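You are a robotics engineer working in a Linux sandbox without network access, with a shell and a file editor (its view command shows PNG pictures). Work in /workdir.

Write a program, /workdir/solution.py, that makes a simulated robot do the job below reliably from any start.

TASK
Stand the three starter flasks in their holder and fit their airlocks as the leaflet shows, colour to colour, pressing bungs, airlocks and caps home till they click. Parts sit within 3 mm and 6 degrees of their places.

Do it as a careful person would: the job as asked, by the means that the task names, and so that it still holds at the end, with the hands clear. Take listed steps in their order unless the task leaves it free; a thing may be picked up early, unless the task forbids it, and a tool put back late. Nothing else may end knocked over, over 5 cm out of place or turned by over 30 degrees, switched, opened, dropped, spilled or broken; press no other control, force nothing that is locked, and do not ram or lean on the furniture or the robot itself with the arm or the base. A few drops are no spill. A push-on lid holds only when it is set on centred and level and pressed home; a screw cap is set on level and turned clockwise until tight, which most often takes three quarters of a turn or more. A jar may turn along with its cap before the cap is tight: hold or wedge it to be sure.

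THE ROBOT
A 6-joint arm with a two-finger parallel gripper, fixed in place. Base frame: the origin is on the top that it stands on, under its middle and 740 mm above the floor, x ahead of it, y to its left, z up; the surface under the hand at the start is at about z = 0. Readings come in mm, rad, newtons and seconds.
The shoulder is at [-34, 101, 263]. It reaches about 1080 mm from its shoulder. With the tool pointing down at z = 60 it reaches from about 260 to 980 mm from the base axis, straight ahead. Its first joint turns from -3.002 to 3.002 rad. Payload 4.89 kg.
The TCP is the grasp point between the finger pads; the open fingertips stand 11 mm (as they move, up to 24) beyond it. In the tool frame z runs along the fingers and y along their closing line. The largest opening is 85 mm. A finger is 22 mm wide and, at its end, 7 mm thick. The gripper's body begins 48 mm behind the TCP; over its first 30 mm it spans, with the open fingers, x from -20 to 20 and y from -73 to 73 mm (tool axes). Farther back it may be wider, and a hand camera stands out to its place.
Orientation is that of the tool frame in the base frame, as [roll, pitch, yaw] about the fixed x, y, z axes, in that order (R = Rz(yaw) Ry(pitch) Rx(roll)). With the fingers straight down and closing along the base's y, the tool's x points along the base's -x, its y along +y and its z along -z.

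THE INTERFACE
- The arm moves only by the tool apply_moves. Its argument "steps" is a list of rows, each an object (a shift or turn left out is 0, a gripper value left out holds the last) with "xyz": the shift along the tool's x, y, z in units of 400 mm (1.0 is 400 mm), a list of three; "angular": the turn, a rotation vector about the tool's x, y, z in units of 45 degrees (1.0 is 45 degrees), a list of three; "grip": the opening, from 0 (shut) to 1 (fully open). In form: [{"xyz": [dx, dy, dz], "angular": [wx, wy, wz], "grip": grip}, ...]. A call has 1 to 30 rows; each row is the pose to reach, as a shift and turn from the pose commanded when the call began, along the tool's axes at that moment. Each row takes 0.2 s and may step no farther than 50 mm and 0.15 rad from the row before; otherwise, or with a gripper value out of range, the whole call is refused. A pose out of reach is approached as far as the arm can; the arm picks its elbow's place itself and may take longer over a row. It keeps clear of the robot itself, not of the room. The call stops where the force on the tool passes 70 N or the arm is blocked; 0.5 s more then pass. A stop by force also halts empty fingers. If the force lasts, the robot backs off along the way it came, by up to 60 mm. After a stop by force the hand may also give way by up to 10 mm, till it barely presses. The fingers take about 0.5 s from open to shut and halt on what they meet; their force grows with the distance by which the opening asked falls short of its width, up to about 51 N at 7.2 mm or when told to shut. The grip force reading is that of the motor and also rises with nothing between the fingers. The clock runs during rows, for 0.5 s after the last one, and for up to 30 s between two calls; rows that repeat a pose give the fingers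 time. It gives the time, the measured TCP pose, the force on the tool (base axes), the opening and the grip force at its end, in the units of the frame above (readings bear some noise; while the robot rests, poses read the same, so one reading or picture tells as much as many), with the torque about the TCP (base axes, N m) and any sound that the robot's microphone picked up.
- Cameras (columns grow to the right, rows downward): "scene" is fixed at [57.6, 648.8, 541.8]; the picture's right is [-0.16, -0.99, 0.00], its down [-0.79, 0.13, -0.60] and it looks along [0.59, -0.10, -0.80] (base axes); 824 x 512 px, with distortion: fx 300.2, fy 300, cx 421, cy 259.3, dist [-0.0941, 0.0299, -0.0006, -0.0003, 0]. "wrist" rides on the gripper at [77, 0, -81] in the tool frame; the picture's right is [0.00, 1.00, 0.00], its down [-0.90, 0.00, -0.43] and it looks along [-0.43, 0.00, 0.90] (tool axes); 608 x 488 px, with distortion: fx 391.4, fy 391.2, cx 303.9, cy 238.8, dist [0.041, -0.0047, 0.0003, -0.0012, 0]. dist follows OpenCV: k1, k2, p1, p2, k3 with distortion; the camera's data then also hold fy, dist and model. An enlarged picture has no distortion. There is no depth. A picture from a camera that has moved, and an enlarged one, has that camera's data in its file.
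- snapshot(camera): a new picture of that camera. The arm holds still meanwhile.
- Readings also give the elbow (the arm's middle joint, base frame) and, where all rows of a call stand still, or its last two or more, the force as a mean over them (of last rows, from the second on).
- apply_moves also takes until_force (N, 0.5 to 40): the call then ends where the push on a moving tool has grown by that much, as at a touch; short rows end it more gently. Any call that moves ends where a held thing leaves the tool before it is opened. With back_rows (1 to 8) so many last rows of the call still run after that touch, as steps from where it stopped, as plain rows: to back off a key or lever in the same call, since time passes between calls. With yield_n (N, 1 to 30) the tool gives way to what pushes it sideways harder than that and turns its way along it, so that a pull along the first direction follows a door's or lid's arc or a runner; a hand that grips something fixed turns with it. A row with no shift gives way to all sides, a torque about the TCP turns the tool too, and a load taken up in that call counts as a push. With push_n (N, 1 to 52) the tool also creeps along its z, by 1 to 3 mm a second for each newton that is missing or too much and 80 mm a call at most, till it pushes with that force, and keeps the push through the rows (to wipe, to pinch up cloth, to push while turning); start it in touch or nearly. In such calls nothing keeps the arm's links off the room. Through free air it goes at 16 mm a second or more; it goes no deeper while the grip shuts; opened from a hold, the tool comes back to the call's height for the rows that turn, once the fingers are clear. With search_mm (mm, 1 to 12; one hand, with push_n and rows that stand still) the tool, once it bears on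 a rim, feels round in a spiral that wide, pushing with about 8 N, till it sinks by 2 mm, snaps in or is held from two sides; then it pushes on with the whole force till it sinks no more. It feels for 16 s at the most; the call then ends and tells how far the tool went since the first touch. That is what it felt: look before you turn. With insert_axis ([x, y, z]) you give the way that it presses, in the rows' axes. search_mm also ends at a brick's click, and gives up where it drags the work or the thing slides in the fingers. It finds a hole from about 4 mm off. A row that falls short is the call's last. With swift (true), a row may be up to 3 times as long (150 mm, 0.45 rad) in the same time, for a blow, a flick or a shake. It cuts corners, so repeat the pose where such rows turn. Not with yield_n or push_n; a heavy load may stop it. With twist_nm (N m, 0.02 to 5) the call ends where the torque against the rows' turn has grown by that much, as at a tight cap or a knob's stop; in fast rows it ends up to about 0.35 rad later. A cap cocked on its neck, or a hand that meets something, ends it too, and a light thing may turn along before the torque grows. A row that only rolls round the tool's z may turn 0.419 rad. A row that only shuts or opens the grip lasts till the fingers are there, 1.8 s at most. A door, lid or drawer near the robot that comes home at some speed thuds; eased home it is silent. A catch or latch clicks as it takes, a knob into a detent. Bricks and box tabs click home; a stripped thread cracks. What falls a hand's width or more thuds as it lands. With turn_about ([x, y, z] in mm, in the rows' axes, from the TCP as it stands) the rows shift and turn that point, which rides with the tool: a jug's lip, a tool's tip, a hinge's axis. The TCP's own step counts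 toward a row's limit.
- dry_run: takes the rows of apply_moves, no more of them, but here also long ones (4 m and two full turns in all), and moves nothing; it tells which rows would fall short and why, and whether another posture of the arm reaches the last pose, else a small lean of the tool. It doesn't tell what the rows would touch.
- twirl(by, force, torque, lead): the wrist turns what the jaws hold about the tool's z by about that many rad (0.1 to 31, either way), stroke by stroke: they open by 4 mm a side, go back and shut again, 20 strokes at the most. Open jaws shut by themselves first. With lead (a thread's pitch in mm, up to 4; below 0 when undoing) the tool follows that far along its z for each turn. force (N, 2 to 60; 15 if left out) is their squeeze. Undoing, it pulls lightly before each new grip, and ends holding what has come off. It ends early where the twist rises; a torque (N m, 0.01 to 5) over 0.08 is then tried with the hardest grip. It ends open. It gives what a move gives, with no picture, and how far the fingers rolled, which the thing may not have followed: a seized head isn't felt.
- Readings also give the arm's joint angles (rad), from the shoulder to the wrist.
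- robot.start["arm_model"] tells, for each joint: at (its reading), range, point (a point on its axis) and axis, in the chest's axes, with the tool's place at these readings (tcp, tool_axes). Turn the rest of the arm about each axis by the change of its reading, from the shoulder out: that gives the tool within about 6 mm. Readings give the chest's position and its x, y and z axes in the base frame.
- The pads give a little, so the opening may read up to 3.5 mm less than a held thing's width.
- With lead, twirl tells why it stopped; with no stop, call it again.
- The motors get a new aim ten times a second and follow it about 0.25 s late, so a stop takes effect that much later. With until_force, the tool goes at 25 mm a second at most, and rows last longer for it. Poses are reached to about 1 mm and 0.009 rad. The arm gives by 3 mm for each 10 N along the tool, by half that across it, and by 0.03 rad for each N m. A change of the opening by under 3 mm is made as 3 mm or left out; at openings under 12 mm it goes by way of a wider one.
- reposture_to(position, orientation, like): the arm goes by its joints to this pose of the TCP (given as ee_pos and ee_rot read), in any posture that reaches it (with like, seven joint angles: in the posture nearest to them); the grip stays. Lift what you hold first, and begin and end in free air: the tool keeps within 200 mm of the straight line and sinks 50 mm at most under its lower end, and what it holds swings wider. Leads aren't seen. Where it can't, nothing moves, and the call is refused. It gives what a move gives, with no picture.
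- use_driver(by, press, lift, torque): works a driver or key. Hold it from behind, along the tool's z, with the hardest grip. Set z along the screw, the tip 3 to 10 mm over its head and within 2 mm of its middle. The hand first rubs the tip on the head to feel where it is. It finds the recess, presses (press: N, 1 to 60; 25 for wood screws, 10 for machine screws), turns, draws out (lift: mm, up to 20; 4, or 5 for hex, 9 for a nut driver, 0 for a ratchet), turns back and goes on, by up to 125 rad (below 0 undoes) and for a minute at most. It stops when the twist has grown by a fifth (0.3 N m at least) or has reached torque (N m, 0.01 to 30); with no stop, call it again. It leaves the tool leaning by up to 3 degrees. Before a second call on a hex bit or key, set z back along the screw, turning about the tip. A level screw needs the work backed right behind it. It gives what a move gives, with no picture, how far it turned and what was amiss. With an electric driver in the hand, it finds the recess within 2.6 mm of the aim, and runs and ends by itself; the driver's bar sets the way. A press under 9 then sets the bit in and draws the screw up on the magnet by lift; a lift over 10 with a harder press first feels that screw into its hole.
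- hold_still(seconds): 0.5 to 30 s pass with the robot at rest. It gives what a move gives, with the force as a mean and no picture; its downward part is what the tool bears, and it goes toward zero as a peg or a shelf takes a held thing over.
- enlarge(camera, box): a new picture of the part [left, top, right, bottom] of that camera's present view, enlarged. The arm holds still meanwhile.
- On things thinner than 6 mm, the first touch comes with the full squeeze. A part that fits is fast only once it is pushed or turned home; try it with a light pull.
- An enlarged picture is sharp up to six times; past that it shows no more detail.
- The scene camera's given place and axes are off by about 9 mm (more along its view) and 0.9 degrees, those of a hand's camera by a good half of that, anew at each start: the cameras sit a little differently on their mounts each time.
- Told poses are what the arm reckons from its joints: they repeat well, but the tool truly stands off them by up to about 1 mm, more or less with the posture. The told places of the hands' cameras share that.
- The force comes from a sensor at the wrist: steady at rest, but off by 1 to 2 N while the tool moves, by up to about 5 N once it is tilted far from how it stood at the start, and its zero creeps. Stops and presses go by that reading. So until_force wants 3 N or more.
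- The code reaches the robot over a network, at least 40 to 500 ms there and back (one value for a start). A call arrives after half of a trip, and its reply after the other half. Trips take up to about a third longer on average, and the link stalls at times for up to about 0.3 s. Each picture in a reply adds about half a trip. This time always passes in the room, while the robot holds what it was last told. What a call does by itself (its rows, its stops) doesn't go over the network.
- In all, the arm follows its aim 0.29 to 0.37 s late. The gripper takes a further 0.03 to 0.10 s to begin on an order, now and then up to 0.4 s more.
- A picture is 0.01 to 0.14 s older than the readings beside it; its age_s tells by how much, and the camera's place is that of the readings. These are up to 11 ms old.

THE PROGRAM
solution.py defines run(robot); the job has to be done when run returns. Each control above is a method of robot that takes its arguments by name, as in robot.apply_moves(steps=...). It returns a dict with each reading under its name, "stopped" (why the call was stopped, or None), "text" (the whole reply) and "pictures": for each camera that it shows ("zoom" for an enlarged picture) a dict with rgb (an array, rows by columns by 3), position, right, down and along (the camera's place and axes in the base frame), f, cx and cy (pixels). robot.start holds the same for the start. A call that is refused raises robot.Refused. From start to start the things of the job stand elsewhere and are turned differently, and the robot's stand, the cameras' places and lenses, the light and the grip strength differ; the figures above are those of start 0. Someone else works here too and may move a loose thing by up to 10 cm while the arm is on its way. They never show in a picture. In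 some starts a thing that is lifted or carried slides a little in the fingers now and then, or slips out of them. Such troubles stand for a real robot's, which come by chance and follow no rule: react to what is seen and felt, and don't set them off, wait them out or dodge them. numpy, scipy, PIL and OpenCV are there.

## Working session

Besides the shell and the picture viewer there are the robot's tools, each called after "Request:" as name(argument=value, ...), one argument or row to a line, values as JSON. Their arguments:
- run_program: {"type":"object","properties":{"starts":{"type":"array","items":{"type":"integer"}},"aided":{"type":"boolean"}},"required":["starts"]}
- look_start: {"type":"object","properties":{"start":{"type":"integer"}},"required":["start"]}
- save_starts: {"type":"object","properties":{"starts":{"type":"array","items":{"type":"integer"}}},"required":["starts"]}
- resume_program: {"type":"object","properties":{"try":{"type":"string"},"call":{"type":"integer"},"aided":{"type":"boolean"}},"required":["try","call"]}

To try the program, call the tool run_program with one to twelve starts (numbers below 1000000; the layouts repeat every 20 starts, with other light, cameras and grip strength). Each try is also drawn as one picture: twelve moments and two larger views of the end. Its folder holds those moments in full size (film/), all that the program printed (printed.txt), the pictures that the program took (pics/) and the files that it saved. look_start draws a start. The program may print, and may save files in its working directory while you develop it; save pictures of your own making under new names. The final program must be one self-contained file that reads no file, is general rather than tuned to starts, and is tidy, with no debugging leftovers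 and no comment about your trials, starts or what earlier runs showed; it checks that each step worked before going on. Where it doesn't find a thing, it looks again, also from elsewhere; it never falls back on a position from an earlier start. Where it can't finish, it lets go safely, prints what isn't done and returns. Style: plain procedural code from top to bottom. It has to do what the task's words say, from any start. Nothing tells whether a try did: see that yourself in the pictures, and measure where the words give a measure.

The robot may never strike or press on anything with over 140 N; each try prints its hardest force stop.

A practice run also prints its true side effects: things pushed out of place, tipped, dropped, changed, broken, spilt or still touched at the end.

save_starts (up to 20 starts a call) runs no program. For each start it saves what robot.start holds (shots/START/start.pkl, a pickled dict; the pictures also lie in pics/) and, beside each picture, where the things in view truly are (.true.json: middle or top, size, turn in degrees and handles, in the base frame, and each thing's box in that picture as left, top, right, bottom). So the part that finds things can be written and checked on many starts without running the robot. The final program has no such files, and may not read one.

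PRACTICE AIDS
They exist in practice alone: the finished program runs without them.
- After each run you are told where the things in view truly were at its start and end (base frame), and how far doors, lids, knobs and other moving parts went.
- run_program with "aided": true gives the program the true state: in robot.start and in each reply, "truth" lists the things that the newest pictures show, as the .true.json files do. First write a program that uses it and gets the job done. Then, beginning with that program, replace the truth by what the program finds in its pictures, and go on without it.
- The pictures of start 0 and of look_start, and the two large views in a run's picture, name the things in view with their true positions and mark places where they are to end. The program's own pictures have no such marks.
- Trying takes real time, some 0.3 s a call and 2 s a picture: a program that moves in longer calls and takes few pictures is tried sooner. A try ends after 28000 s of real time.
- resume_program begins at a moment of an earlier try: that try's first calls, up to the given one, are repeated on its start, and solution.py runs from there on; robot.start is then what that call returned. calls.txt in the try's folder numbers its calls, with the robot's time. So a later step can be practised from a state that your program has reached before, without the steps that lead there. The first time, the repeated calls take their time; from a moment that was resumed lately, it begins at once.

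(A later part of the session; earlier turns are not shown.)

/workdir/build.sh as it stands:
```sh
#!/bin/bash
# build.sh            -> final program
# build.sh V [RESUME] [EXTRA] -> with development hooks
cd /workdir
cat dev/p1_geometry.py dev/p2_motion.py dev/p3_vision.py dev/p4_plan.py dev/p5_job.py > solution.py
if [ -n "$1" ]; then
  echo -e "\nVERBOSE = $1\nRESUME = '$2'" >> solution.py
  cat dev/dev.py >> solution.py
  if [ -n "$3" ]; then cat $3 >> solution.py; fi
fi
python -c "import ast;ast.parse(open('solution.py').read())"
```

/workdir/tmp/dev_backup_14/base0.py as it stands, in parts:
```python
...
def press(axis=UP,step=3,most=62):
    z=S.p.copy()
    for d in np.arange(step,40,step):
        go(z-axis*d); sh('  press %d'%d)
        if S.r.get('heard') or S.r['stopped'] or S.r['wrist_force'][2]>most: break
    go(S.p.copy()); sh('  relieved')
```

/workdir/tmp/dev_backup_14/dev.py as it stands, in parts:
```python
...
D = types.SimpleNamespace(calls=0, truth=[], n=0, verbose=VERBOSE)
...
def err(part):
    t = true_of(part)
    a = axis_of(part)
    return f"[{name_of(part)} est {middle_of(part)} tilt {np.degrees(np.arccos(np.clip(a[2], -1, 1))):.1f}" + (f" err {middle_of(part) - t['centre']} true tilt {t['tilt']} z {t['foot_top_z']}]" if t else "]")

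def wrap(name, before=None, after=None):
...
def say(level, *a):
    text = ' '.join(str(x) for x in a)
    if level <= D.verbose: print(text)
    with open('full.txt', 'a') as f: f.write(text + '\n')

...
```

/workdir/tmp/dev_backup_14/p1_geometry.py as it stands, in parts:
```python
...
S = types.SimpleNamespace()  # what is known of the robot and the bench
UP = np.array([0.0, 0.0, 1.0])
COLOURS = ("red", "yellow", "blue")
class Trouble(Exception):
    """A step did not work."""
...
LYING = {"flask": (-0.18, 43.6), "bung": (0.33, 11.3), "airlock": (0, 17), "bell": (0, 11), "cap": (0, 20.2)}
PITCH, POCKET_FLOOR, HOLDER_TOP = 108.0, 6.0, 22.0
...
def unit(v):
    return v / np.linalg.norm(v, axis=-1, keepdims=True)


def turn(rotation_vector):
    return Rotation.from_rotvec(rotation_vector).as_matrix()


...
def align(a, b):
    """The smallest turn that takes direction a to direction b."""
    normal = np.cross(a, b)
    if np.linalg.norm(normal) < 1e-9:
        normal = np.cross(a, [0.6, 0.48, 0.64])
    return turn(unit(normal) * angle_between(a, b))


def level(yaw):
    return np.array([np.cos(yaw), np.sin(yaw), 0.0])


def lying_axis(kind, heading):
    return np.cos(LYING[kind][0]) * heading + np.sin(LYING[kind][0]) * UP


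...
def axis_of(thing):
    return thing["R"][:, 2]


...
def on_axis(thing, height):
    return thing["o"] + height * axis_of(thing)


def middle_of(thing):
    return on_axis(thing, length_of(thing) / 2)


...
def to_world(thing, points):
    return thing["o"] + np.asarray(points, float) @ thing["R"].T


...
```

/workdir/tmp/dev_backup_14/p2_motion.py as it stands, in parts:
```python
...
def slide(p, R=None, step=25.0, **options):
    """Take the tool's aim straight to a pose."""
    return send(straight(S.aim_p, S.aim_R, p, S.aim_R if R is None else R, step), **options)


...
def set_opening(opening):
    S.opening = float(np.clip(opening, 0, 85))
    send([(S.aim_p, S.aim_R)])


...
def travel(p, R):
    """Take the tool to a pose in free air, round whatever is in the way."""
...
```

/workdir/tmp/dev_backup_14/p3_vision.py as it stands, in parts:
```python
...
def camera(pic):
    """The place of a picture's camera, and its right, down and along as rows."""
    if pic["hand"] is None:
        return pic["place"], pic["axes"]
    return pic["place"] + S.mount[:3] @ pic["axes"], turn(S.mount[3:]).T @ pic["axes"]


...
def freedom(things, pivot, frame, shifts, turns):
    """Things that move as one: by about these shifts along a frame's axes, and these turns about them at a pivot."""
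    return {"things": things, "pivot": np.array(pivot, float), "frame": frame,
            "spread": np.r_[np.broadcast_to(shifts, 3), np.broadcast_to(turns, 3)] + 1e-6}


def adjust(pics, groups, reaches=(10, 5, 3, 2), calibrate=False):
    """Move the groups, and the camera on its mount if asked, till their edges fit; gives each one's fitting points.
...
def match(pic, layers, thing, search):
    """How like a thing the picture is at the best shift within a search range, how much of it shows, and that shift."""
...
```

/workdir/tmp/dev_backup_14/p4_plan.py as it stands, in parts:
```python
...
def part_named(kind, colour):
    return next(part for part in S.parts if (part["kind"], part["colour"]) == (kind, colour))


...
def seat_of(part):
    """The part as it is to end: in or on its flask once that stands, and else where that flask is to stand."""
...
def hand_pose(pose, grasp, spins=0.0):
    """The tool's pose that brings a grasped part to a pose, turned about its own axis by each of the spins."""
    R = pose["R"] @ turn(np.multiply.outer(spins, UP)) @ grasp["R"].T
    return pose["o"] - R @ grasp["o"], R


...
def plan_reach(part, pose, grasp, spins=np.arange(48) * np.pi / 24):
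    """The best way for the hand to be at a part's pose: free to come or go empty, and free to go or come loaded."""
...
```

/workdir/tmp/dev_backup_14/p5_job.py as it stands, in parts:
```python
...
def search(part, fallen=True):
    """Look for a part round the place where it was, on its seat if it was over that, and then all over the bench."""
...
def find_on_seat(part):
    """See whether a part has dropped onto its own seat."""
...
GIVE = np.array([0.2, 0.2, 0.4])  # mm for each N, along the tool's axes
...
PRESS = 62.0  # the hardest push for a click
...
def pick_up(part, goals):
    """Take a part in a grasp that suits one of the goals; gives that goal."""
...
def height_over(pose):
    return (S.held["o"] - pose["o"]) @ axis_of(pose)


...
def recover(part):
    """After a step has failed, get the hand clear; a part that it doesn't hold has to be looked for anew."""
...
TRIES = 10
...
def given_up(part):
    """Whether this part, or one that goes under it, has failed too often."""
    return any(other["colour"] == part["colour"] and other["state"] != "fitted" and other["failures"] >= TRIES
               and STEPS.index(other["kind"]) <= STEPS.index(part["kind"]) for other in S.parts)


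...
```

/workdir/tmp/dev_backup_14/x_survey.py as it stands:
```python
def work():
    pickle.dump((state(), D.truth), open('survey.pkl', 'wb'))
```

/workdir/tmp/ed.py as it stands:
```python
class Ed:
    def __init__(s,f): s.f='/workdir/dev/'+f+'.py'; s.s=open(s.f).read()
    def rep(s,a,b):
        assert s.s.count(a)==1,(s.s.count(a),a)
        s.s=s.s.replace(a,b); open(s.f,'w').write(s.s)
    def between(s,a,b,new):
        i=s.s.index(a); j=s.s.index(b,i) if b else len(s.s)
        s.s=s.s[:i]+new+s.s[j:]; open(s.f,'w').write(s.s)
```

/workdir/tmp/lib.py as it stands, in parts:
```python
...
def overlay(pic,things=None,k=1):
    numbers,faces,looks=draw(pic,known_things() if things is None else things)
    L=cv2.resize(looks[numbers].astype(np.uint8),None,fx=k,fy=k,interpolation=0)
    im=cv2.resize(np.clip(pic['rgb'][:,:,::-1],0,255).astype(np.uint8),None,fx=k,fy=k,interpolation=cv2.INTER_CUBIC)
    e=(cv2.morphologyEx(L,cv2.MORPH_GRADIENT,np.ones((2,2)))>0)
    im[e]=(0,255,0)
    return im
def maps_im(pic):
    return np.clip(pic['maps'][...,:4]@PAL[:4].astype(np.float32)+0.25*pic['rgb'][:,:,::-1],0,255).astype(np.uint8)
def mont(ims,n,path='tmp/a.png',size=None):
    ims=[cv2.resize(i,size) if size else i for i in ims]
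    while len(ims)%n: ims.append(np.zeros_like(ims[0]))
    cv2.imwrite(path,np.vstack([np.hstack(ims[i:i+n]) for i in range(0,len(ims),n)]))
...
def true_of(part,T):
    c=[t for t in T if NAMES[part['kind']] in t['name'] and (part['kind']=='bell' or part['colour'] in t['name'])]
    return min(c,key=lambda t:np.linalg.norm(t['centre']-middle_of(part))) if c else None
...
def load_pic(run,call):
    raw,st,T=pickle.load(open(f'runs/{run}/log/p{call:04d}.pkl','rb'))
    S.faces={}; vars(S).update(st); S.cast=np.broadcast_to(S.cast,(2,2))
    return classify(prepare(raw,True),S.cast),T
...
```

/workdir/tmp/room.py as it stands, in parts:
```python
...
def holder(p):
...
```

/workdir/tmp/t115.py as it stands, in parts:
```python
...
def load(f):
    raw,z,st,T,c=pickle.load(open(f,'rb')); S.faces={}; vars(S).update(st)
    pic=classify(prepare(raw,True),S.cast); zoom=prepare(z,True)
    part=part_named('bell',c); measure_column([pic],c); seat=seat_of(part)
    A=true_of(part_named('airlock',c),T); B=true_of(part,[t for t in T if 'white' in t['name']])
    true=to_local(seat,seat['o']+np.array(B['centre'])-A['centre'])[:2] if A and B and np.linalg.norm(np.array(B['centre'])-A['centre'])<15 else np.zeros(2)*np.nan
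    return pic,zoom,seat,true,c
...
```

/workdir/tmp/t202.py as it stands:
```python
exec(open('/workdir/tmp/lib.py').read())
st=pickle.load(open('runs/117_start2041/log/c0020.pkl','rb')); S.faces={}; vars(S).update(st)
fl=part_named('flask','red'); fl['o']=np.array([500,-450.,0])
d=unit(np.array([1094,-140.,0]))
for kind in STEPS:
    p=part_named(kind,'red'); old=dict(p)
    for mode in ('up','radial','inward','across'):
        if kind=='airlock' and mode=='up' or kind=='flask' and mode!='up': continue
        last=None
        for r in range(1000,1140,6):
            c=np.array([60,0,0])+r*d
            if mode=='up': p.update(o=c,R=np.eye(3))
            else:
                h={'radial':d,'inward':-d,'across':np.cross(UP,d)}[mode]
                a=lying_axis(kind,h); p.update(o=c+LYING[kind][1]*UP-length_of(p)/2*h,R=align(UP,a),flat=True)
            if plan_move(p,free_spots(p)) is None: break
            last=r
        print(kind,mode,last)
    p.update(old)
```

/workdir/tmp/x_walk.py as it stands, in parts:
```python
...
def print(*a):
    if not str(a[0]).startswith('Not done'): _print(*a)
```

```bash
cd /workdir; grep -c "" /dev/null; ls runs/*/full.txt | wc -l; grep -H "^== press" runs/*/full.txt | cut -c1-90 | tail -20; echo; grep -h "did not click" runs/*/printed.txt | sort | uniq -c; grep -l "did not click" runs/*/printed.txt; echo; grep -H "flask: .*\(left the tool\|slipped\)" runs/*/printed.txt | cut -c6-110; ls -d runs/* | wc -l
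```

```text
0
319
runs/073_start1000/full.txt:== press yellow airlock yellow call 198 t 335.0 cpu 49

     10 red airlock: it did not click
runs/122_start2063/printed.txt

039_start23/printed.txt:blue flask: it slipped from the fingers
051_start45/printed.txt:yellow flask: the arm was stopped on its way (stopped in row 4: the held thing le
051_start46/printed.txt:red flask: the arm was stopped on its way (stopped in row 4: the held thing left 
061_start66/printed.txt:blue flask: the arm was stopped on its way (stopped in row 6: the held thing left
061_start69/printed.txt:blue flask: it slipped from the fingers
068_start146/printed.txt:red flask: it slipped from the fingers
071_start1008/printed.txt:yellow flask: the arm was stopped on its way (stopped in row 4: the held thing 
071_start1008/printed.txt:yellow flask: it slipped from the fingers
073_start1013/printed.txt:yellow flask: the arm was stopped on its way (stopped in row 4: the held thing 
086_start1038/printed.txt:red flask: it slipped from the fingers
089_start1061/printed.txt:red flask: the arm was stopped on its way (stopped in row 4: the held thing lef
090_start2002/printed.txt:red flask: the arm was stopped on its way (stopped in row 4: the held thing lef
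091_start2014/printed.txt:yellow flask: it slipped from the fingers
091_start2014/printed.txt:yellow flask: the arm was stopped on its way (stopped in row 5: the held thing 
091_start2023/printed.txt:yellow flask: it slipped from the fingers
099_start1074/printed.txt:yellow flask: the arm was stopped on its way (stopped in row 5: the held thing 
099_start1078/printed.txt:blue flask: it slipped from the fingers
099_start1078/printed.txt:blue flask: it slipped from the fingers
103_start1098/printed.txt:yellow flask: the arm was stopped on its way (stopped in row 6: the held thing 
103_start1098/printed.txt:red flask: it slipped from the fingers
103_start1100/printed.txt:red flask: it slipped from the fingers
103_start1100/printed.txt:red flask: it slipped from the fingers
107_start1147/printed.txt:yellow flask: the arm was stopped on its way (stopped in row 10: the held thing
111_start1153/printed.txt:blue flask: the arm was stopped on its way (stopped in row 1: the held thing le
111_start1153/printed.txt:red flask: it slipped from the fingers
111_start1156/printed.txt:yellow flask: it slipped from the fingers
111_start1209/printed.txt:blue flask: it slipped from the fingers
115_start1172/printed.txt:yellow flask: the arm was stopped on its way (stopped in row 5: the held thing 
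122_start2057/printed.txt:blue flask: the arm was stopped on its way (stopped in row 1: the held thing le
122_start2059/printed.txt:yellow flask: the arm was stopped on its way (stopped in row 4: the held thing 
122_start2060/printed.txt:yellow flask: the arm was stopped on its way (stopped in row 5: the held thing 
438
```

```bash
cd /workdir; grep -A22 "^== fit red airlock" runs/117_start2041/full.txt | cut -c1-175 | tail -16; grep -A22 "^== fit red bung" runs/117_start2041/full.txt | cut -c1-175 | tail -14 | head -10
```

```text
    136 t260.9 n3  p [ 505.9 -193.5   76.2] off [ 0.1  0.6 -0.2] F [ 0.3  1.2 -0.5] T [-0.16, 0.04, 0.04] w 34.0 h [ 480.8 -256.8   62.6]  
    137 t267.3 n26  p [ 863.  -244.6  244.3] off [ 0.2 -0.8  0.3] F [ 2.3 -1.6 -0.9] T [-0.07, 0.06, -0.2] w 34.0 h [ 868.4 -257.   176.2]  
  load 138: shift [ 0.1 -0.  -0.3] turn [ 0.  -0.1 -0.1] [red airlock est [ 867.3 -255.3  221.6] tilt 0.1 err [-0.7  1.7 -1.4] true tilt 0 z [176.0, 270.0]] [red bung est [ 86
    139 t268.7 n1  p [ 862.3 -244.6  231.2] off [-0.1 -1.   0.1] F [ 3.1 -1.7 -0.7] T [-0.03, 0.09, -0.3] w 34.0 h [ 867.5 -257.4  163.1]  
    140 t271.7 n5 {'until_force': 5} p [ 862.1 -243.9  199.5] off [0. 0. 0.] F [ 3.8 -2.1  1.3] T [-0.02, 0.12, -0.36] w 34.0 h [ 867.4 -256.8  131.5]  stopped in row 5: the f
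    141 t272.6 n1  p [ 861.6 -243.2  199.7] off [-0.8  1.2  1.5] F [ 3.7 -2.5  2.3] T [-0.13, 0.07, -0.31] w 34.0 h [ 866.9 -256.2  131.7]  
    142 t273.5 n1  p [ 862.2 -243.8  199.3] off [-0.6  1.5  3.8] F [ 2.4 -1.3  7.7] T [-0.19, 0.06, -0.26] w 34.0 h [ 867.7 -256.9  131.3]  
    143 t274.4 n1  p [ 862.3 -243.9  199. ] off [-0.6  1.9  6.6] F [ 1.6 -0.8 14.6] T [-0.17, 0.07, -0.25] w 34.0 h [ 868.  -257.1  131.1]  
    144 t275.4 n1  p [ 862.2 -244.3  198.3] off [-0.6  1.9  9.2] F [ 1.2 -0.3 20.6] T [0.04, 0.33, -0.35] w 34.0 h [ 867.7 -257.4  130.3] snap 
    145 t276.3 n1  p [ 861.7 -243.8  198.7] off [-0.5  0.5  0.4] F [ 3.5 -2.1  1.2] T [-0.07, 0.06, -0.3] w 34.0 h [ 867.  -256.7  130.7]  
    146 t277.4 n1  p [ 861.7 -243.7  198.2] off [-0.5  0.6 -0.1] F [ 3.  -1.3 -0.2] T [-0.02, 0.1, -0.3] w 51.2  
    147 t279.1 n5  p [ 835.7 -181.1  215.7] off [-0.6  0.6 -0.3] F [ 3.  -1.9 -0.3] T [0.0, 0.09, -0.29] w 51.2  
  done clicked [red airlock est [ 867.5 -255.9  176.1] tilt 0.3 err [-0.5  1.1 -0.9] true tilt 0 z [130.0, 224.0]]
  plan yellow airlock: lean 75 lowest 38 cost 8+7 open 51.5 away [-11.  -23.6  65. ]
== fit yellow airlock yellow call 148 t 279.1 cpu 62
  plan yellow airlock: lean 75 lowest 38 cost 8+7 open 51.5 away [-11.  -23.6  65. ]
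  load 82: shift [-1.1 -0.1  0.5] turn [ 0.  -0.1  0. ] [red bung est [ 866.4 -257.5  186.8] tilt 0.4 err [ 0.4  0.5 -1.2] true tilt 1 z [171.0, 204.0]] [red flask est [ 868.2
    83 t184.0 n1  p [ 867.5 -258.5  198.2] off [-0.5  0.9 -0.1] F [-0.4  0.3 -1. ] T [-0.05, -0.06, 0.02] w 38.8 h [ 867.1 -258.6  151.5]  
    84 t186.7 n4 {'until_force': 5} p [ 868.  -257.5  172.7] off [0. 0. 0.] F [-1.5  0.7  0.2] T [-0.03, -0.1, 0.0] w 38.8 h [ 867.6 -257.6  126. ]  stopped in row 4: the forc
    85 t187.6 n1  p [ 868.5 -258.   172.7] off [ 0.7 -0.6  2.6] F [-2.6  1.   4.8] T [-0.04, -0.07, 0.0] w 38.8 h [ 868.1 -258.1  126. ]  
    86 t188.6 n1  p [ 868.5 -258.   172.6] off [ 1.1 -0.8  6.4] F [-3.9  2.2 10.3] T [-0.11, -0.01, 0.01] w 38.8 h [ 868.  -258.2  125.9]  
    87 t189.5 n1  p [ 867.8 -257.3  172.4] off [ 1.1 -0.5 11. ] F [-3.3  3.2 18.8] T [-0.08, 0.05, 0.01] w 38.8 h [ 867.6 -257.6  125.7]  
    88 t190.4 n1  p [ 867.8 -257.3  172.3] off [ 1.6 -1.1 15.4] F [-4.1  2.8 25.8] T [-0.06, 0.09, 0.01] w 38.8 h [ 867.8 -257.6  125.6]  
    89 t191.3 n1  p [ 867.7 -257.2  172.2] off [ 2.2 -1.6 20. ] F [-4.5  1.5 34.5] T [0.0, 0.19, 0.02] w 38.8 h [ 867.7 -257.7  125.5]  
    90 t192.2 n1  p [ 867.6 -257.4  171.1] off [ 2.9 -2.  23.3] F [-2.7  3.3 41. ] T [0.04, 0.16, 0.0] w 38.8 h [ 867.8 -257.7  124.4] snap 
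    91 t193.2 n1  p [ 868.5 -258.1  171.4] off [ 0.9 -0.7  0.3] F [-0.1  1.  -0.2] T [-0.02, -0.2, 0.04] w 38.8 h [ 868.2 -258.2  124.7]  
```

```bash
cd /workdir; cat > tmp/t211.py <<'E'
import glob,re,numpy as np,collections
SE={'bung':126,'airlock':130,'cap':215}
res=collections.defaultdict(list)
for ft in sorted(glob.glob('runs/*/full.txt')):
    run=ft.split('/')[1]
    if int(run[:3])<70: continue
    for blk in open(ft).read().split('== ')[1:]:
        m=re.match(r'fit (\w+) (bung|airlock|cap)',blk)
        if not m: continue
        L=[l for l in blk.split('\n') if "{'until_force': 5}" in l and ' h [' in l]
        if not L: continue
        z=[float(re.search(r' h \[([^\]]*)\]',l).group(1).split()[2])-SE[m.group(2)]-2.3*(m.group(1)=='yellow') for l in L]
        if 'done clicked' in blk:
            res[m.group(2)].append((z[-1],run,m.group(1)))
            res[m.group(2)+'_miss']+=[(v,run,'') for v in z[:-1]]
        elif 'done NO' in blk: print('noclick',run,m.groups(),np.round(z,1))
for k,v in sorted(res.items()):
    z=np.array([a[0] for a in v])
    if len(z): print(k,len(z),np.round(np.percentile(z,[0,1,10,50,90,99,100]),1),[(round(a[0],1),a[1][-4:]) for a in sorted(v)[-6:]] if 'miss' not in k else '')
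E
python tmp/t211.py
```

```text
noclick 073_start1000 ('yellow', 'airlock') [16.]
airlock 441 [-0.7 -0.2  0.5  1.5  2.4 19.1 23. ] [(19.0, '1073'), (19.1, 't143'), (19.6, '1155'), (21.4, '1075'), (22.8, '1143'), (23.0, '1148')]
airlock_miss 283 [24.1 25.1 26.  26.9 28.1 28.8 28.9] 
bung 444 [-0.9 -0.3  0.2  1.   1.8  2.9  3.5] [(2.8, 't144'), (3.0, '1047'), (3.0, 't144'), (3.1, '1128'), (3.2, '1048'), (3.5, '1067')]
bung_miss 3 [19.8 19.8 19.9 20.4 20.6 20.7 20.7] 
cap 382 [-0.9 -0.6  0.2  1.2  2.   3.4  7.2] [(3.0, '1053'), (3.2, '1031'), (4.2, 't119'), (4.4, '1054'), (6.5, '1055'), (7.2, '1044')]
cap_miss 325 [ 4.8  5.7  6.9  7.9  8.8 11.3 13.6] 
```

```bash
cd /workdir; cat > tmp/t212.py <<'E'
import glob,re,numpy as np
for ft in sorted(glob.glob('runs/*/full.txt')):
    run=ft.split('/')[1]
    if int(run[:3])<70: continue
    for blk in open(ft).read().split('== ')[1:]:
        m=re.match(r'fit (\w+) (airlock)',blk)
        if not m: continue
        L=blk.split('\n'); I=[i for i,l in enumerate(L) if "{'until_force': 5}" in l and ' h [' in l]
        if not I or 'done' not in blk: continue
        hz=lambda l: float(re.search(r' h \[([^\]]*)\]',l).group(1).split()[2])-130-2.3*(m.group(1)=='yellow')
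        fz=lambda l: float(re.search(r' F \[([^\]]*)\]',l).group(1).split()[2])
        if hz(L[I[-1]])>5:
            print(run,m.group(1),len(I),' '.join('%.0f/%.0fN'%(hz(l),fz(l)) for l in L[I[-1]:] if ' h [' in l),'clicked' if 'done clicked' in blk else 'NO')
E
python tmp/t212.py
```

```text
070_start143 yellow 1 19/-5N 18/-5N 15/-5N 10/-4N 3/-4N 2/21N 1/33N 1/-3N clicked
070_start148 yellow 1 17/1N 15/3N 12/3N 6/3N 2/8N 1/34N 0/42N 0/5N clicked
073_start1000 yellow 1 16/-2N 15/2N 14/7N 13/15N 12/21N 10/26N 9/36N 8/43N 5/45N 3/-4N NO
073_start1015 yellow 1 17/-2N 15/-1N 11/-1N 5/-1N 2/13N 1/29N 0/35N 0/-1N clicked
074_start1034 yellow 1 14/-1N 13/-0N 9/-0N 4/1N 1/14N 0/29N 0/1N clicked
088_start1051 yellow 1 6/0N 5/1N 2/3N 2/19N 0/25N 1/-1N clicked
088_start1055 yellow 1 7/-1N 4/0N 2/1N 1/18N 1/25N 0/33N 0/1N clicked
089_start1060 yellow 1 8/-1N 6/2N 3/1N 1/16N 0/26N 0/2N clicked
089_start1070 yellow 3 19/-3N 17/-2N 14/-2N 10/-3N 3/-2N 1/21N -0/39N -0/-1N clicked
096_start1073 yellow 1 6/-2N 5/-2N 2/3N 1/14N 1/-1N clicked
097_start1073 yellow 1 19/-2N 17/-2N 14/-2N 9/-1N 2/-1N 1/26N 0/-1N clicked
098_start1073 yellow 1 18/-2N 18/-1N 13/-1N 9/-1N 2/-0N 1/27N 1/-4N clicked
099_start1075 yellow 1 21/-1N 21/1N 17/0N 12/0N 5/0N 1/13N 0/36N -1/44N -1/2N clicked
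099_start1076 yellow 2 18/0N 17/1N 14/1N 9/1N 3/2N 2/25N 1/41N 1/2N clicked
103_start1099 yellow 3 5/-2N 4/0N 2/2N 2/15N 0/23N 0/-1N clicked
105_start1120 yellow 1 11/-1N 9/-1N 4/0N 1/8N 1/23N -0/33N -0/1N clicked
106_start1131 yellow 1 15/-1N 13/1N 9/1N 4/1N 2/18N 0/29N 0/2N clicked
107_start1143 red 1 23/0N 23/4N 19/1N 14/1N 8/1N -1/1N -2/28N -2/44N -2/1N clicked
107_start1145 yellow 1 15/-2N 13/-1N 10/-1N 5/-1N 1/5N 0/25N -1/37N -1/2N clicked
107_start1148 yellow 2 23/2N 21/5N 18/4N 13/3N 6/3N 1/14N 0/35N 0/4N clicked
111_start1150 yellow 1 9/-1N 8/1N 5/0N 1/9N 1/27N 0/35N 0/-3N clicked
111_start1155 yellow 1 20/2N 18/2N 14/3N 8/3N 2/10N 1/26N 1/3N clicked
111_start1156 yellow 2 18/-2N 17/-2N 14/-1N 10/-2N 3/-2N 1/21N 1/38N 1/-4N clicked
111_start1159 yellow 1 16/0N 14/1N 11/2N 7/1N 2/7N 1/30N 1/2N clicked
113_start3005 yellow 3 6/-1N 4/1N 1/1N 0/13N -1/20N -1/3N clicked
113_start94 yellow 1 14/-2N 12/-1N 8/-1N 2/0N 2/20N 1/31N 1/0N clicked
```

```bash
cd /workdir; cat > tmp/t213.py <<'E'
exec(open('/workdir/tmp/lib.py').read())
cv2.setNumThreads(1)
rows=pickle.load(open('tmp/loads.pkl','rb'))
rng=np.random.default_rng(1)
good=[r for r in rows if int(r[0][:3])>=99 and r[8] and r[9]==1 and np.linalg.norm(r[3])<3.2 and abs(r[6])<2]
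sel=[]
for k,n in (('airlock',110),('bung',40),('cap',40),('bell',40),('flask',40)):
    c=[r for r in good if r[2]==k]; sel+=[c[i] for i in rng.permutation(len(c))[:n]]
sel=[sel[i] for i in rng.permutation(len(sel))][int(sys.argv[1])::2]
out=[]
for r in sel:
    pic,T=load_pic(r[0],r[1]); part=S.held; real=dict(part); true=np.array(true_of(part,T)['centre'])
    x,z=S.R[:,0],S.R[:,2]
    H={'0':(0*z,0),'d5':(-5*UP,0),'d10':(-10*UP,0),'s+':(-2*UP,.14),'s-':(-2*UP,-.14),'z+':(7*z,0),'z-':(-7*z,0)}
    for sn,s in (('0',0*z),('z+',8*z),('z-',-8*z),('d',-7*UP)):
        start=dict(real,o=real['o']-s); grip=on_axis(start,S.grasp['height']); F={}
        for hn,(h,swing) in H.items():
            pivot,twist,shift=grip+h,turn(swing*S.R[:,1]),3 if hn!='0' else 1.5
            part.update(o=pivot+twist@(start['o']-grip),R=twist@start['R'])
            n=adjust([pic],[freedom([part],pivot,S.R,(shift,.5,shift),(.005,.06 if swing else .005,.005))],(12,6,3,2))[0]
            F[hn]=(n,(middle_of(part)-true),(part['o']-real['o']))
        out.append((r[0],r[1],r[2],sn,F,UP@S.R,unit(camera(pic)[0]-grip)@axis_of(part)))
    pickle.dump(out,open(f'tmp/slides{sys.argv[1]}.pkl','wb'))
E
rm -rf tmp/devcopy; for i in 0 1; do OMP_NUM_THREADS=1 OPENBLAS_NUM_THREADS=1 nohup python tmp/t213.py $i > tmp/t213_$i.log 2>&1 & done; sleep 8
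python - <<'E'
import sys; sys.path.insert(0,'/workdir/tmp')
from ed import Ed
e=Ed('p1_geometry')
e.rep('''PITCH, POCKET_FLOOR''','''ASKEW_FLASK = [(0, 42.5), (0.62, 29.3), (1.15, 14.7)]  # the same where it is propped up or rests on its foot's bevel
PITCH, POCKET_FLOOR''')
e.rep('''def lying_axis(kind, heading):
    return np.cos(LYING[kind][0]) * heading + np.sin(LYING[kind][0]) * UP
''','''def rising(heading, rise):
    return np.cos(rise) * heading + np.sin(rise) * UP
''')
e=Ed('p4_plan')
e.rep('''lying_axis(kind, -unit(place))''','''rising(-unit(place), LYING[kind][0])''')
e=Ed('p3_vision')
e.rep('''    lying = [(lying_axis(kind, level(yaw)), LYING[kind][1]) for yaw in np.arange(24) * np.pi / 12]
''','''    lying = [(rising(level(yaw), rise), z) for rise, z in [LYING[kind]] + ASKEW_FLASK * (kind == "flask")
             for yaw in np.arange(24) * np.pi / 12]
''')
e.rep('''    along = unit(axis * (1, 1, 0))
    tipped = thing["kind"] == "airlock" and not thing.get("flat")
    return freedom([thing], middle_of(thing), np.stack([along, np.cross(UP, along), UP], 1),
                   (12, 12, 6 * tipped), (0, 0.25 * tipped, 0.25))
''','''    along = unit(axis * (1, 1, 0))
    frame = np.stack([along, np.cross(UP, along), UP], 1)
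    if thing["kind"] == "flask":
        return freedom([thing], on_axis(thing, 10), frame, (12, 12, 2), (0, 0.15, 0.25))
    tipped = thing["kind"] == "airlock" and not thing.get("flat")
    return freedom([thing], middle_of(thing), frame, (12, 12, 6 * tipped), (0, 0.25 * tipped, 0.25))
''')
e=Ed('p5_job')
e.rep('''def press(axis, rest):
    """Press along an axis, harder step by step and with no force across it, till it clicks."""
    for force in np.linspace(0, PRESS, 9)[1:]:
        if S.clicked or not slide(S.aim_p + S.R @ (GIVE * ((S.force - rest - force * axis) @ S.R))):
            break
''','''def press(seat, rest):
    """Press along a seat's axis, harder step by step and with no force across it, till it clicks."""
    axis = axis_of(seat)
    for force in np.linspace(0, PRESS, 9)[1:]:
        if S.clicked or not slide(S.aim_p + S.R @ (GIVE * ((S.force - rest - force * axis) @ S.R))):
            break
        if S.held is not None and not S.clicked and (S.force - rest) @ axis > 13 and height_over(seat) > 9:
            raise Trouble("it did not go in")
''')
e.rep('''        press(axis_of(seat), rest)
    if kind != "bell":''','''        press(seat, rest)
    if kind != "bell":''')
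e.rep('''    press(axis_of(seat), rest)
    slide(S.p + 6 * axis_of(seat))''','''    press(seat, rest)
    slide(S.p + 6 * axis_of(seat))''')
e.rep('''    """Press a part that rests on its seat home with the fingertips."""
    seat = seat_of(part)
''','''    """Press a part that is seen to rest on its seat home with the fingertips."""
    part["state"] = "lost"
    if not find_on_seat(part):
        raise Trouble("it is not on its seat")
    seat = seat_of(part)
''')
E
grep -n "lying_axis" dev/*.py; sed -i 's/lying_axis(kind,h)/rising(h,LYING[kind][0])/' tmp/t202.py; cat tmp/t213_0.log
```

```text
(no output)
```

```bash
cd /workdir; cat > tmp/x_drop.py <<'E'
def experiment():
    global next_part, is_in_the_way
    rng=np.random.default_rng(int(S.holder['o'][0])+SEED)
    is_in_the_way=lambda part: False
    for trial in range(COUNT):
        f=part_named('flask',COLOURS[trial%3])
        if f['state']=='lost' or f['failures']>=TRIES: continue
        f.update(state='loose',failures=0,moves=0)
        next_part=lambda: None if f['state']=='fitted' or given_up(f) else f
        try:
            pick_up(f,[seat_of(f)])
            S.grasp['origin']=dict(S.grasp['origin'],R=align(UP,level(0)))
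            for _ in range(200):
                o=to_world(S.holder,(rng.uniform(-260,260),rng.uniform(-150,170),rng.uniform(75,130)))
                pose=dict(f,o=o,R=align(UP,rising(level(rng.uniform(0,6.3)),rng.uniform(0.5,1.2))),state='loose')
                way=plan_reach(f,pose,S.grasp)
                if way and way['cost']<30: break
            travel(*hand_pose(pose,S.grasp,way['spin']))
        except Trouble as t:
            say(0,'setup',t); recover(f); work(); continue
        S.held=S.grasp=None; set_opening(70); S.robot.hold_still(seconds=2); slide(S.aim_p+40*UP); f['state']='lost'
        n=D.calls; found=[]
        D.first=None
        work()
        say(0,'DROP',trial,f['colour'],n,D.first,'->',f['state'],'failures',f['failures'],'calls',D.calls-n)
        if f['state']!='fitted' and S.held is not None: break
def on_search(out,part,*a):
    if getattr(D,'first',1) is None: D.first=err(part)[err(part).index('est'):]
wrap('search',after=on_search)
E
for r in 117_start2034 113_start3014 113_start59 113_start94 113_start52; do ls runs/$r/log/c*.pkl | head -1; done; (echo "SEED=0; COUNT=9"; cat tmp/x_drop.py) > tmp/x.py; ./build.sh 0 /workdir/runs/117_start2041/log/c0020.pkl tmp/x.py
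```

```text
runs/117_start2034/log/c0020.pkl
runs/113_start3014/log/c0020.pkl
runs/113_start59/log/c0020.pkl
runs/113_start94/log/c0020.pkl
runs/113_start52/log/c0020.pkl
```

Request:
resume_program(
  try="117_start2041",
  call=20,
  aided=true,
)

```text
start 2041: the program ran to its end; ended at 1792 s after 935 calls; force stops 0; side effects: none; picture: runs/126_start2041/film.png
truly, at the start (base frame, mm): red taped flask middle [1093.0, -148.0, 70.0], turned -129.0 degrees; white airlock bell middle [798.0, -151.0, 21.0], turned -102.0 degrees; yellow taped flask middle [945.0, -374.0, 70.0], turned -95.0 degrees; white airlock bell middle [573.0, -144.0, 21.0], turned -166.0 degrees; blue taped flask middle [771.0, -21.0, 70.0], turned 78.0 degrees; white airlock bell middle [709.0, -391.0, 21.0], turned 94.0 degrees; red bung middle [398.0, -164.0, 16.0], turned -30.0 degrees; red banded airlock middle [497.0, -213.0, 17.0], turned 162.0 degrees; red dust cap middle [397.0, -265.0, 6.0], turned 17.0 degrees; yellow bung middle [648.0, -366.0, 16.0], turned -7.0 degrees; yellow banded airlock middle [805.0, -349.0, 22.0], turned -48.0 degrees; yellow dust cap middle [654.0, -120.0, 6.0], turned 107.0 degrees; blue bung middle [547.0, -526.0, 16.0], turned -122.0 degrees; blue banded airlock middle [521.0, -318.0, 17.0], turned 95.0 degrees; blue dust cap middle [407.0, -347.0, 6.0], turned 23.0 degrees
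truly, at the end (base frame, mm): red taped flask middle [870.0, -255.0, 76.0], turned -48.0 degrees; white airlock bell middle [798.0, -151.0, 21.0], turned -102.0 degrees; yellow taped flask middle [757.0, -259.0, 79.0], turned 79.0 degrees; white airlock bell middle [446.0, -341.0, 11.0], turned 13.0 degrees; blue taped flask middle [652.0, -257.0, 76.0], turned 78.0 degrees; white airlock bell middle [1157.0, -478.0, 11.0], turned -114.0 degrees; red bung middle [540.0, -18.0, 16.0], turned -12.0 degrees; red banded airlock middle [379.0, 14.0, 17.0], turned 108.0 degrees; red dust cap middle [401.0, -538.0, 6.0], turned 1.0 degrees; yellow bung middle [621.0, -367.0, 17.0], turned -44.0 degrees; yellow banded airlock middle [805.0, -349.0, 22.0], turned -48.0 degrees; yellow dust cap middle [693.0, -126.0, 6.0], turned 117.0 degrees; blue bung middle [546.0, -528.0, 16.0], turned -123.0 degrees; blue banded airlock middle [468.0, -284.0, 17.0], turned 104.0 degrees; blue dust cap middle [233.0, -422.0, 6.0], turned -118.0 degrees; airlock stand middle [455.0, -422.0, 18.0], turned 180.0 degrees
DROP 0 red 30 est [ 473.  -231.5   70. ] tilt 0.0 err [-0.  -0.5  0. ] true tilt 0 z [0.0, 140.0]] -> fitted failures 0 calls 21
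DROP 1 yellow 61 est [921.3  10.5  29.6] tilt 99.1 err [ 0.3  1.5 -1.4] true tilt 101 z [-28.0, 90.0]] -> fitted failures 1 calls 38
DROP 2 blue 109 est [ 466.5 -212.1   34.8] tilt 97.0 err [ -2.5 120.9   3.8] true tilt 101 z [-40.0, 102.0]] -> fitted failures 1 calls 42
setup there is no room to take it
red flask: the fingers met something
red flask: it was not found
red airlock: it was not found
red airlock: it was not found
red airlock: it was not found
red airlock: it was not found
red airlock: it was not found
red airlock: it was not found
red airlock: it was not found
red airlock: it was not found
red airlock: it was not found
red airlock: it was not found
red flask: there is no room to take it
red flask: the fingers did not take it
red flask: the fingers did not take it
DROP 4 yellow 497 est [ 628.7 -114.8   70. ] tilt 0.0 err [ 0.7 -0.8  0. ] true tilt 0 z [0.0, 140.0]] -> fitted failures 0 calls 24
DROP 5 blue 543 est [ 611.3 -465.8   29. ] tilt 99.1 err [-0.7 -0.8 -1. ] true tilt 101 z [-32.0, 92.0]] -> fitted failures 1 calls 36
DROP 7 yellow 589 est [ 935.4 -442.6   43.4] tilt 89.1 err [ 0.4 -0.6  1.4] true tilt 91 z [-17.0, 100.0]] -> fitted failures 2 calls 50
setup there is no room to take it
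blue flask: there is no room to take it
blue flask: there is no room to take it
blue flask: it was not found
blue flask: the fingers did not take it
blue flask: it was not found
blue airlock: it was not found
blue airlock: it was not found
blue airlock: it was not found
blue airlock: it was not found
blue airlock: it was not found
blue airlock: it was not found
blue airlock: it was not found
blue airlock: it was not found
blue airlock: it was not found
blue airlock: it was not found
```

```bash
cd /workdir; grep -v "^    \|  plan" runs/126_start2041/full.txt | sed -n 12,75p | cut -c1-165; wc -l tmp/t213_*.log; python -c "
import pickle;print([len(pickle.load(open(f'/workdir/tmp/slides{i}.pkl','rb')))/4 for i in (0,1)])"
```

```text
  look 67: moved 0 [yellow flask est [921.1  10.6  31. ] tilt 100.1 err [0.1 1.6 0. ] true tilt 101 z [-28.0, 90.0]]
  load 74: shift [-0.  -0.1  0.6] turn [ 0.   0.1 -0.1] [yellow flask est [461.  -35.9 114.6] tilt 0.1 err [ 1.   1.1 -0.4] true tilt 1 z [44.0, 186.0]]
  look 79: moved 0 [yellow flask est [460.9 -36.7  70. ] tilt 0.0 err [ 1.9  1.3 -0. ] true tilt 0 z [0.0, 140.0]]
  done [yellow flask est [460.9 -36.7  70. ] tilt 0.0 err [ 1.9  1.3 -0. ] true tilt 0 z [0.0, 140.0]]
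== fit yellow flask yellow call 79 t 149.3 cpu 20
  look 81: moved 0 [yellow flask est [459.8 -38.3  70. ] tilt 0.0 err [ 0.8 -0.3 -0. ] true tilt 0 z [0.0, 140.0]]
  load 87: shift [-1.4  0.2 -1.4] turn [-0.1  0.3 -0. ] [yellow flask est [ 755.4 -263.   124.5] tilt 5.0 err [1.4 0.  0.5] true tilt 5 z [50.0, 197.0]]
  settled 95 height 1.04
  done NO CLICK [yellow flask est [ 757.5 -259.9   78.5] tilt 5.3 err [0.5 0.1 0.5] true tilt 5 z [5.0, 152.0]]
DROP 1 yellow 61 est [921.3  10.5  29.6] tilt 99.1 err [ 0.3  1.5 -1.4] true tilt 101 z [-28.0, 90.0]] -> fitted failures 1 calls 38
  look 101: moved 0 [blue flask est [771.2 -20.9  70. ] tilt 0.0 err [ 0.2  0.1 -0. ] true tilt 0 z [0.0, 140.0]]
  SEARCH blue flask 109
== aside blue flask blue call 113 t 207.2 cpu 26
  SEARCH blue flask 115
  look 119: moved 99 [blue flask est [ 469.  -333.2   30.4] tilt 99.6 err [-0.  -0.2 -0.6] true tilt 101 z [-40.0, 102.0]]
  look 121: moved 0 [blue flask est [ 468.9 -332.3   30.8] tilt 102.2 err [-0.1  0.7 -0.2] true tilt 101 z [-40.0, 102.0]]
  load 127: shift [-1.3 -0.1  0.3] turn [-0.   0.1 -0.1] [blue flask est [500.7 -37.7 113.5] tilt 0.5 err [-0.3 -0.7 -2.5] true tilt 2 z [44.0, 188.0]]
  look 132: moved 0 [blue flask est [499.6 -35.9  70. ] tilt 0.0 err [-0.4 -0.9 -0. ] true tilt 0 z [0.0, 140.0]]
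  done [blue flask est [499.6 -35.9  70. ] tilt 0.0 err [-0.4 -0.9 -0. ] true tilt 0 z [0.0, 140.0]]
== fit blue flask blue call 132 t 255.9 cpu 37
  look 134: moved 0 [blue flask est [500.1 -34.7  70. ] tilt 0.0 err [ 0.1  0.3 -0. ] true tilt 0 z [0.0, 140.0]]
  load 140: shift [ 0.1 -0.2 -0.2] turn [ 0.1  0.  -0. ] [blue flask est [ 652.3 -257.4  122.6] tilt 0.2 err [0.3 0.6 0.6] true tilt 0 z [52.0, 193.0]]
  settled 147 height 0.13
  done NO CLICK [blue flask est [ 652.5 -257.    76. ] tilt 0.2 err [ 0.5 -0.   0. ] true tilt 0 z [6.0, 146.0]]
DROP 2 blue 109 est [ 466.5 -212.1   34.8] tilt 97.0 err [ -2.5 120.9   3.8] true tilt 101 z [-40.0, 102.0]] -> fitted failures 1 calls 42
  SEARCH red flask 153
  look 171: moved 99 [red flask est [ 435.3 -174.7   20.7] tilt 108.7 err [-432.7   82.3  -55.3] true tilt 0 z [6.0, 146.0]]
setup there is no room to take it
  RECOVER red flask 171 [ 810.  -531.   325.7] 53.6
  SEARCH red flask 171
== aside red bung red call 175 t 355.8 cpu 85
  look 177: moved 0 [red bung est [ 394.5 -163.8   16. ] tilt 0.0 err [ 0.5  0.2 -0. ] true tilt 0 z [0.0, 32.0]]
  RECOVER red flask 179 [ 394.1 -165.1   52.8] 56.4
  SEARCH red flask 180
== aside red bung red call 184 t 380.4 cpu 91
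  look 186: moved 0 [red bung est [ 395.  -163.4   16. ] tilt 0.0 err [ 1.  -0.4 -0. ] true tilt 0 z [0.0, 32.0]]
  load 192: shift [-2.1 -0.1  0.9] turn [ 0.1  0.  -0. ] [red bung est [539.3 -16.3  59.5] tilt 0.1 err [ 0.3  0.7 -0.5] true tilt 1 z [44.0, 76.0]]
  look 197: moved 0 [red bung est [541.1 -18.1  16. ] tilt 0.0 err [ 1.1 -0.1 -0. ] true tilt 0 z [0.0, 32.0]]
  done [red bung est [541.1 -18.1  16. ] tilt 0.0 err [ 1.1 -0.1 -0. ] true tilt 0 z [0.0, 32.0]]
== aside red airlock red call 197 t 403.4 cpu 96
  SEARCH red airlock 199
  RECOVER red flask 217 [ 935.4 -146.7  374.6] 52.0
  SEARCH red flask 217
  SEARCH red airlock 221
  RECOVER red airlock 239 [642.8 -99.2 333.8] 52.0
  SEARCH red airlock 239
  RECOVER red airlock 257 [ 524.2 -456.6  378. ] 52.0
  SEARCH red airlock 257
  RECOVER red airlock 275 [ 934.9 -345.9  357.5] 52.0
  SEARCH red airlock 275
  RECOVER red airlock 293 [ 934.6 -347.   357.5] 52.0
  SEARCH red airlock 293
  RECOVER red airlock 311 [ 934.8 -345.4  358. ] 52.0
  SEARCH red airlock 311
  RECOVER red airlock 329 [ 935.4 -345.7  357.6] 52.0
  SEARCH red airlock 329
  RECOVER red airlock 347 [ 935.1 -346.1  358.6] 52.0
  SEARCH red airlock 347
  RECOVER red airlock 365 [ 934.1 -347.   357.3] 52.0
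  SEARCH red airlock 365
  RECOVER red airlock 383 [ 935.4 -346.7  357.9] 52.0
  SEARCH red airlock 383
  RECOVER red airlock 401 [ 934.8 -348.   357.6] 52.0
== fit red flask red call 401 t 740.8 cpu 151
0 tmp/t213_0.log
0 tmp/t213_1.log
0 total
[135.0, 135.0]
```

```bash
cd /workdir; cat > tmp/t214.py <<'E'
exec(open('/workdir/tmp/lib.py').read())
run=sys.argv[1]; ims=[];ms=[]
for c in map(int,sys.argv[2:]):
    pic,T=load_pic(run,c); ims.append(overlay(pic)); ms.append(maps_im(pic))
mont(ims+ms,len(ims),size=(456,366))
E
ls runs/126_start2041/log | grep "p01[4-7]" | tr '\n' ' '; python tmp/t214.py 126_start2041 153 155 157
```

```text
p0140.pkl p0151.pkl p0153.pkl p0155.pkl p0157.pkl p0159.pkl p0161.pkl p0163.pkl p0165.pkl p0167.pkl p0169.pkl p0171.pkl p0173.pkl p0175.pkl p0177.pkl 
```

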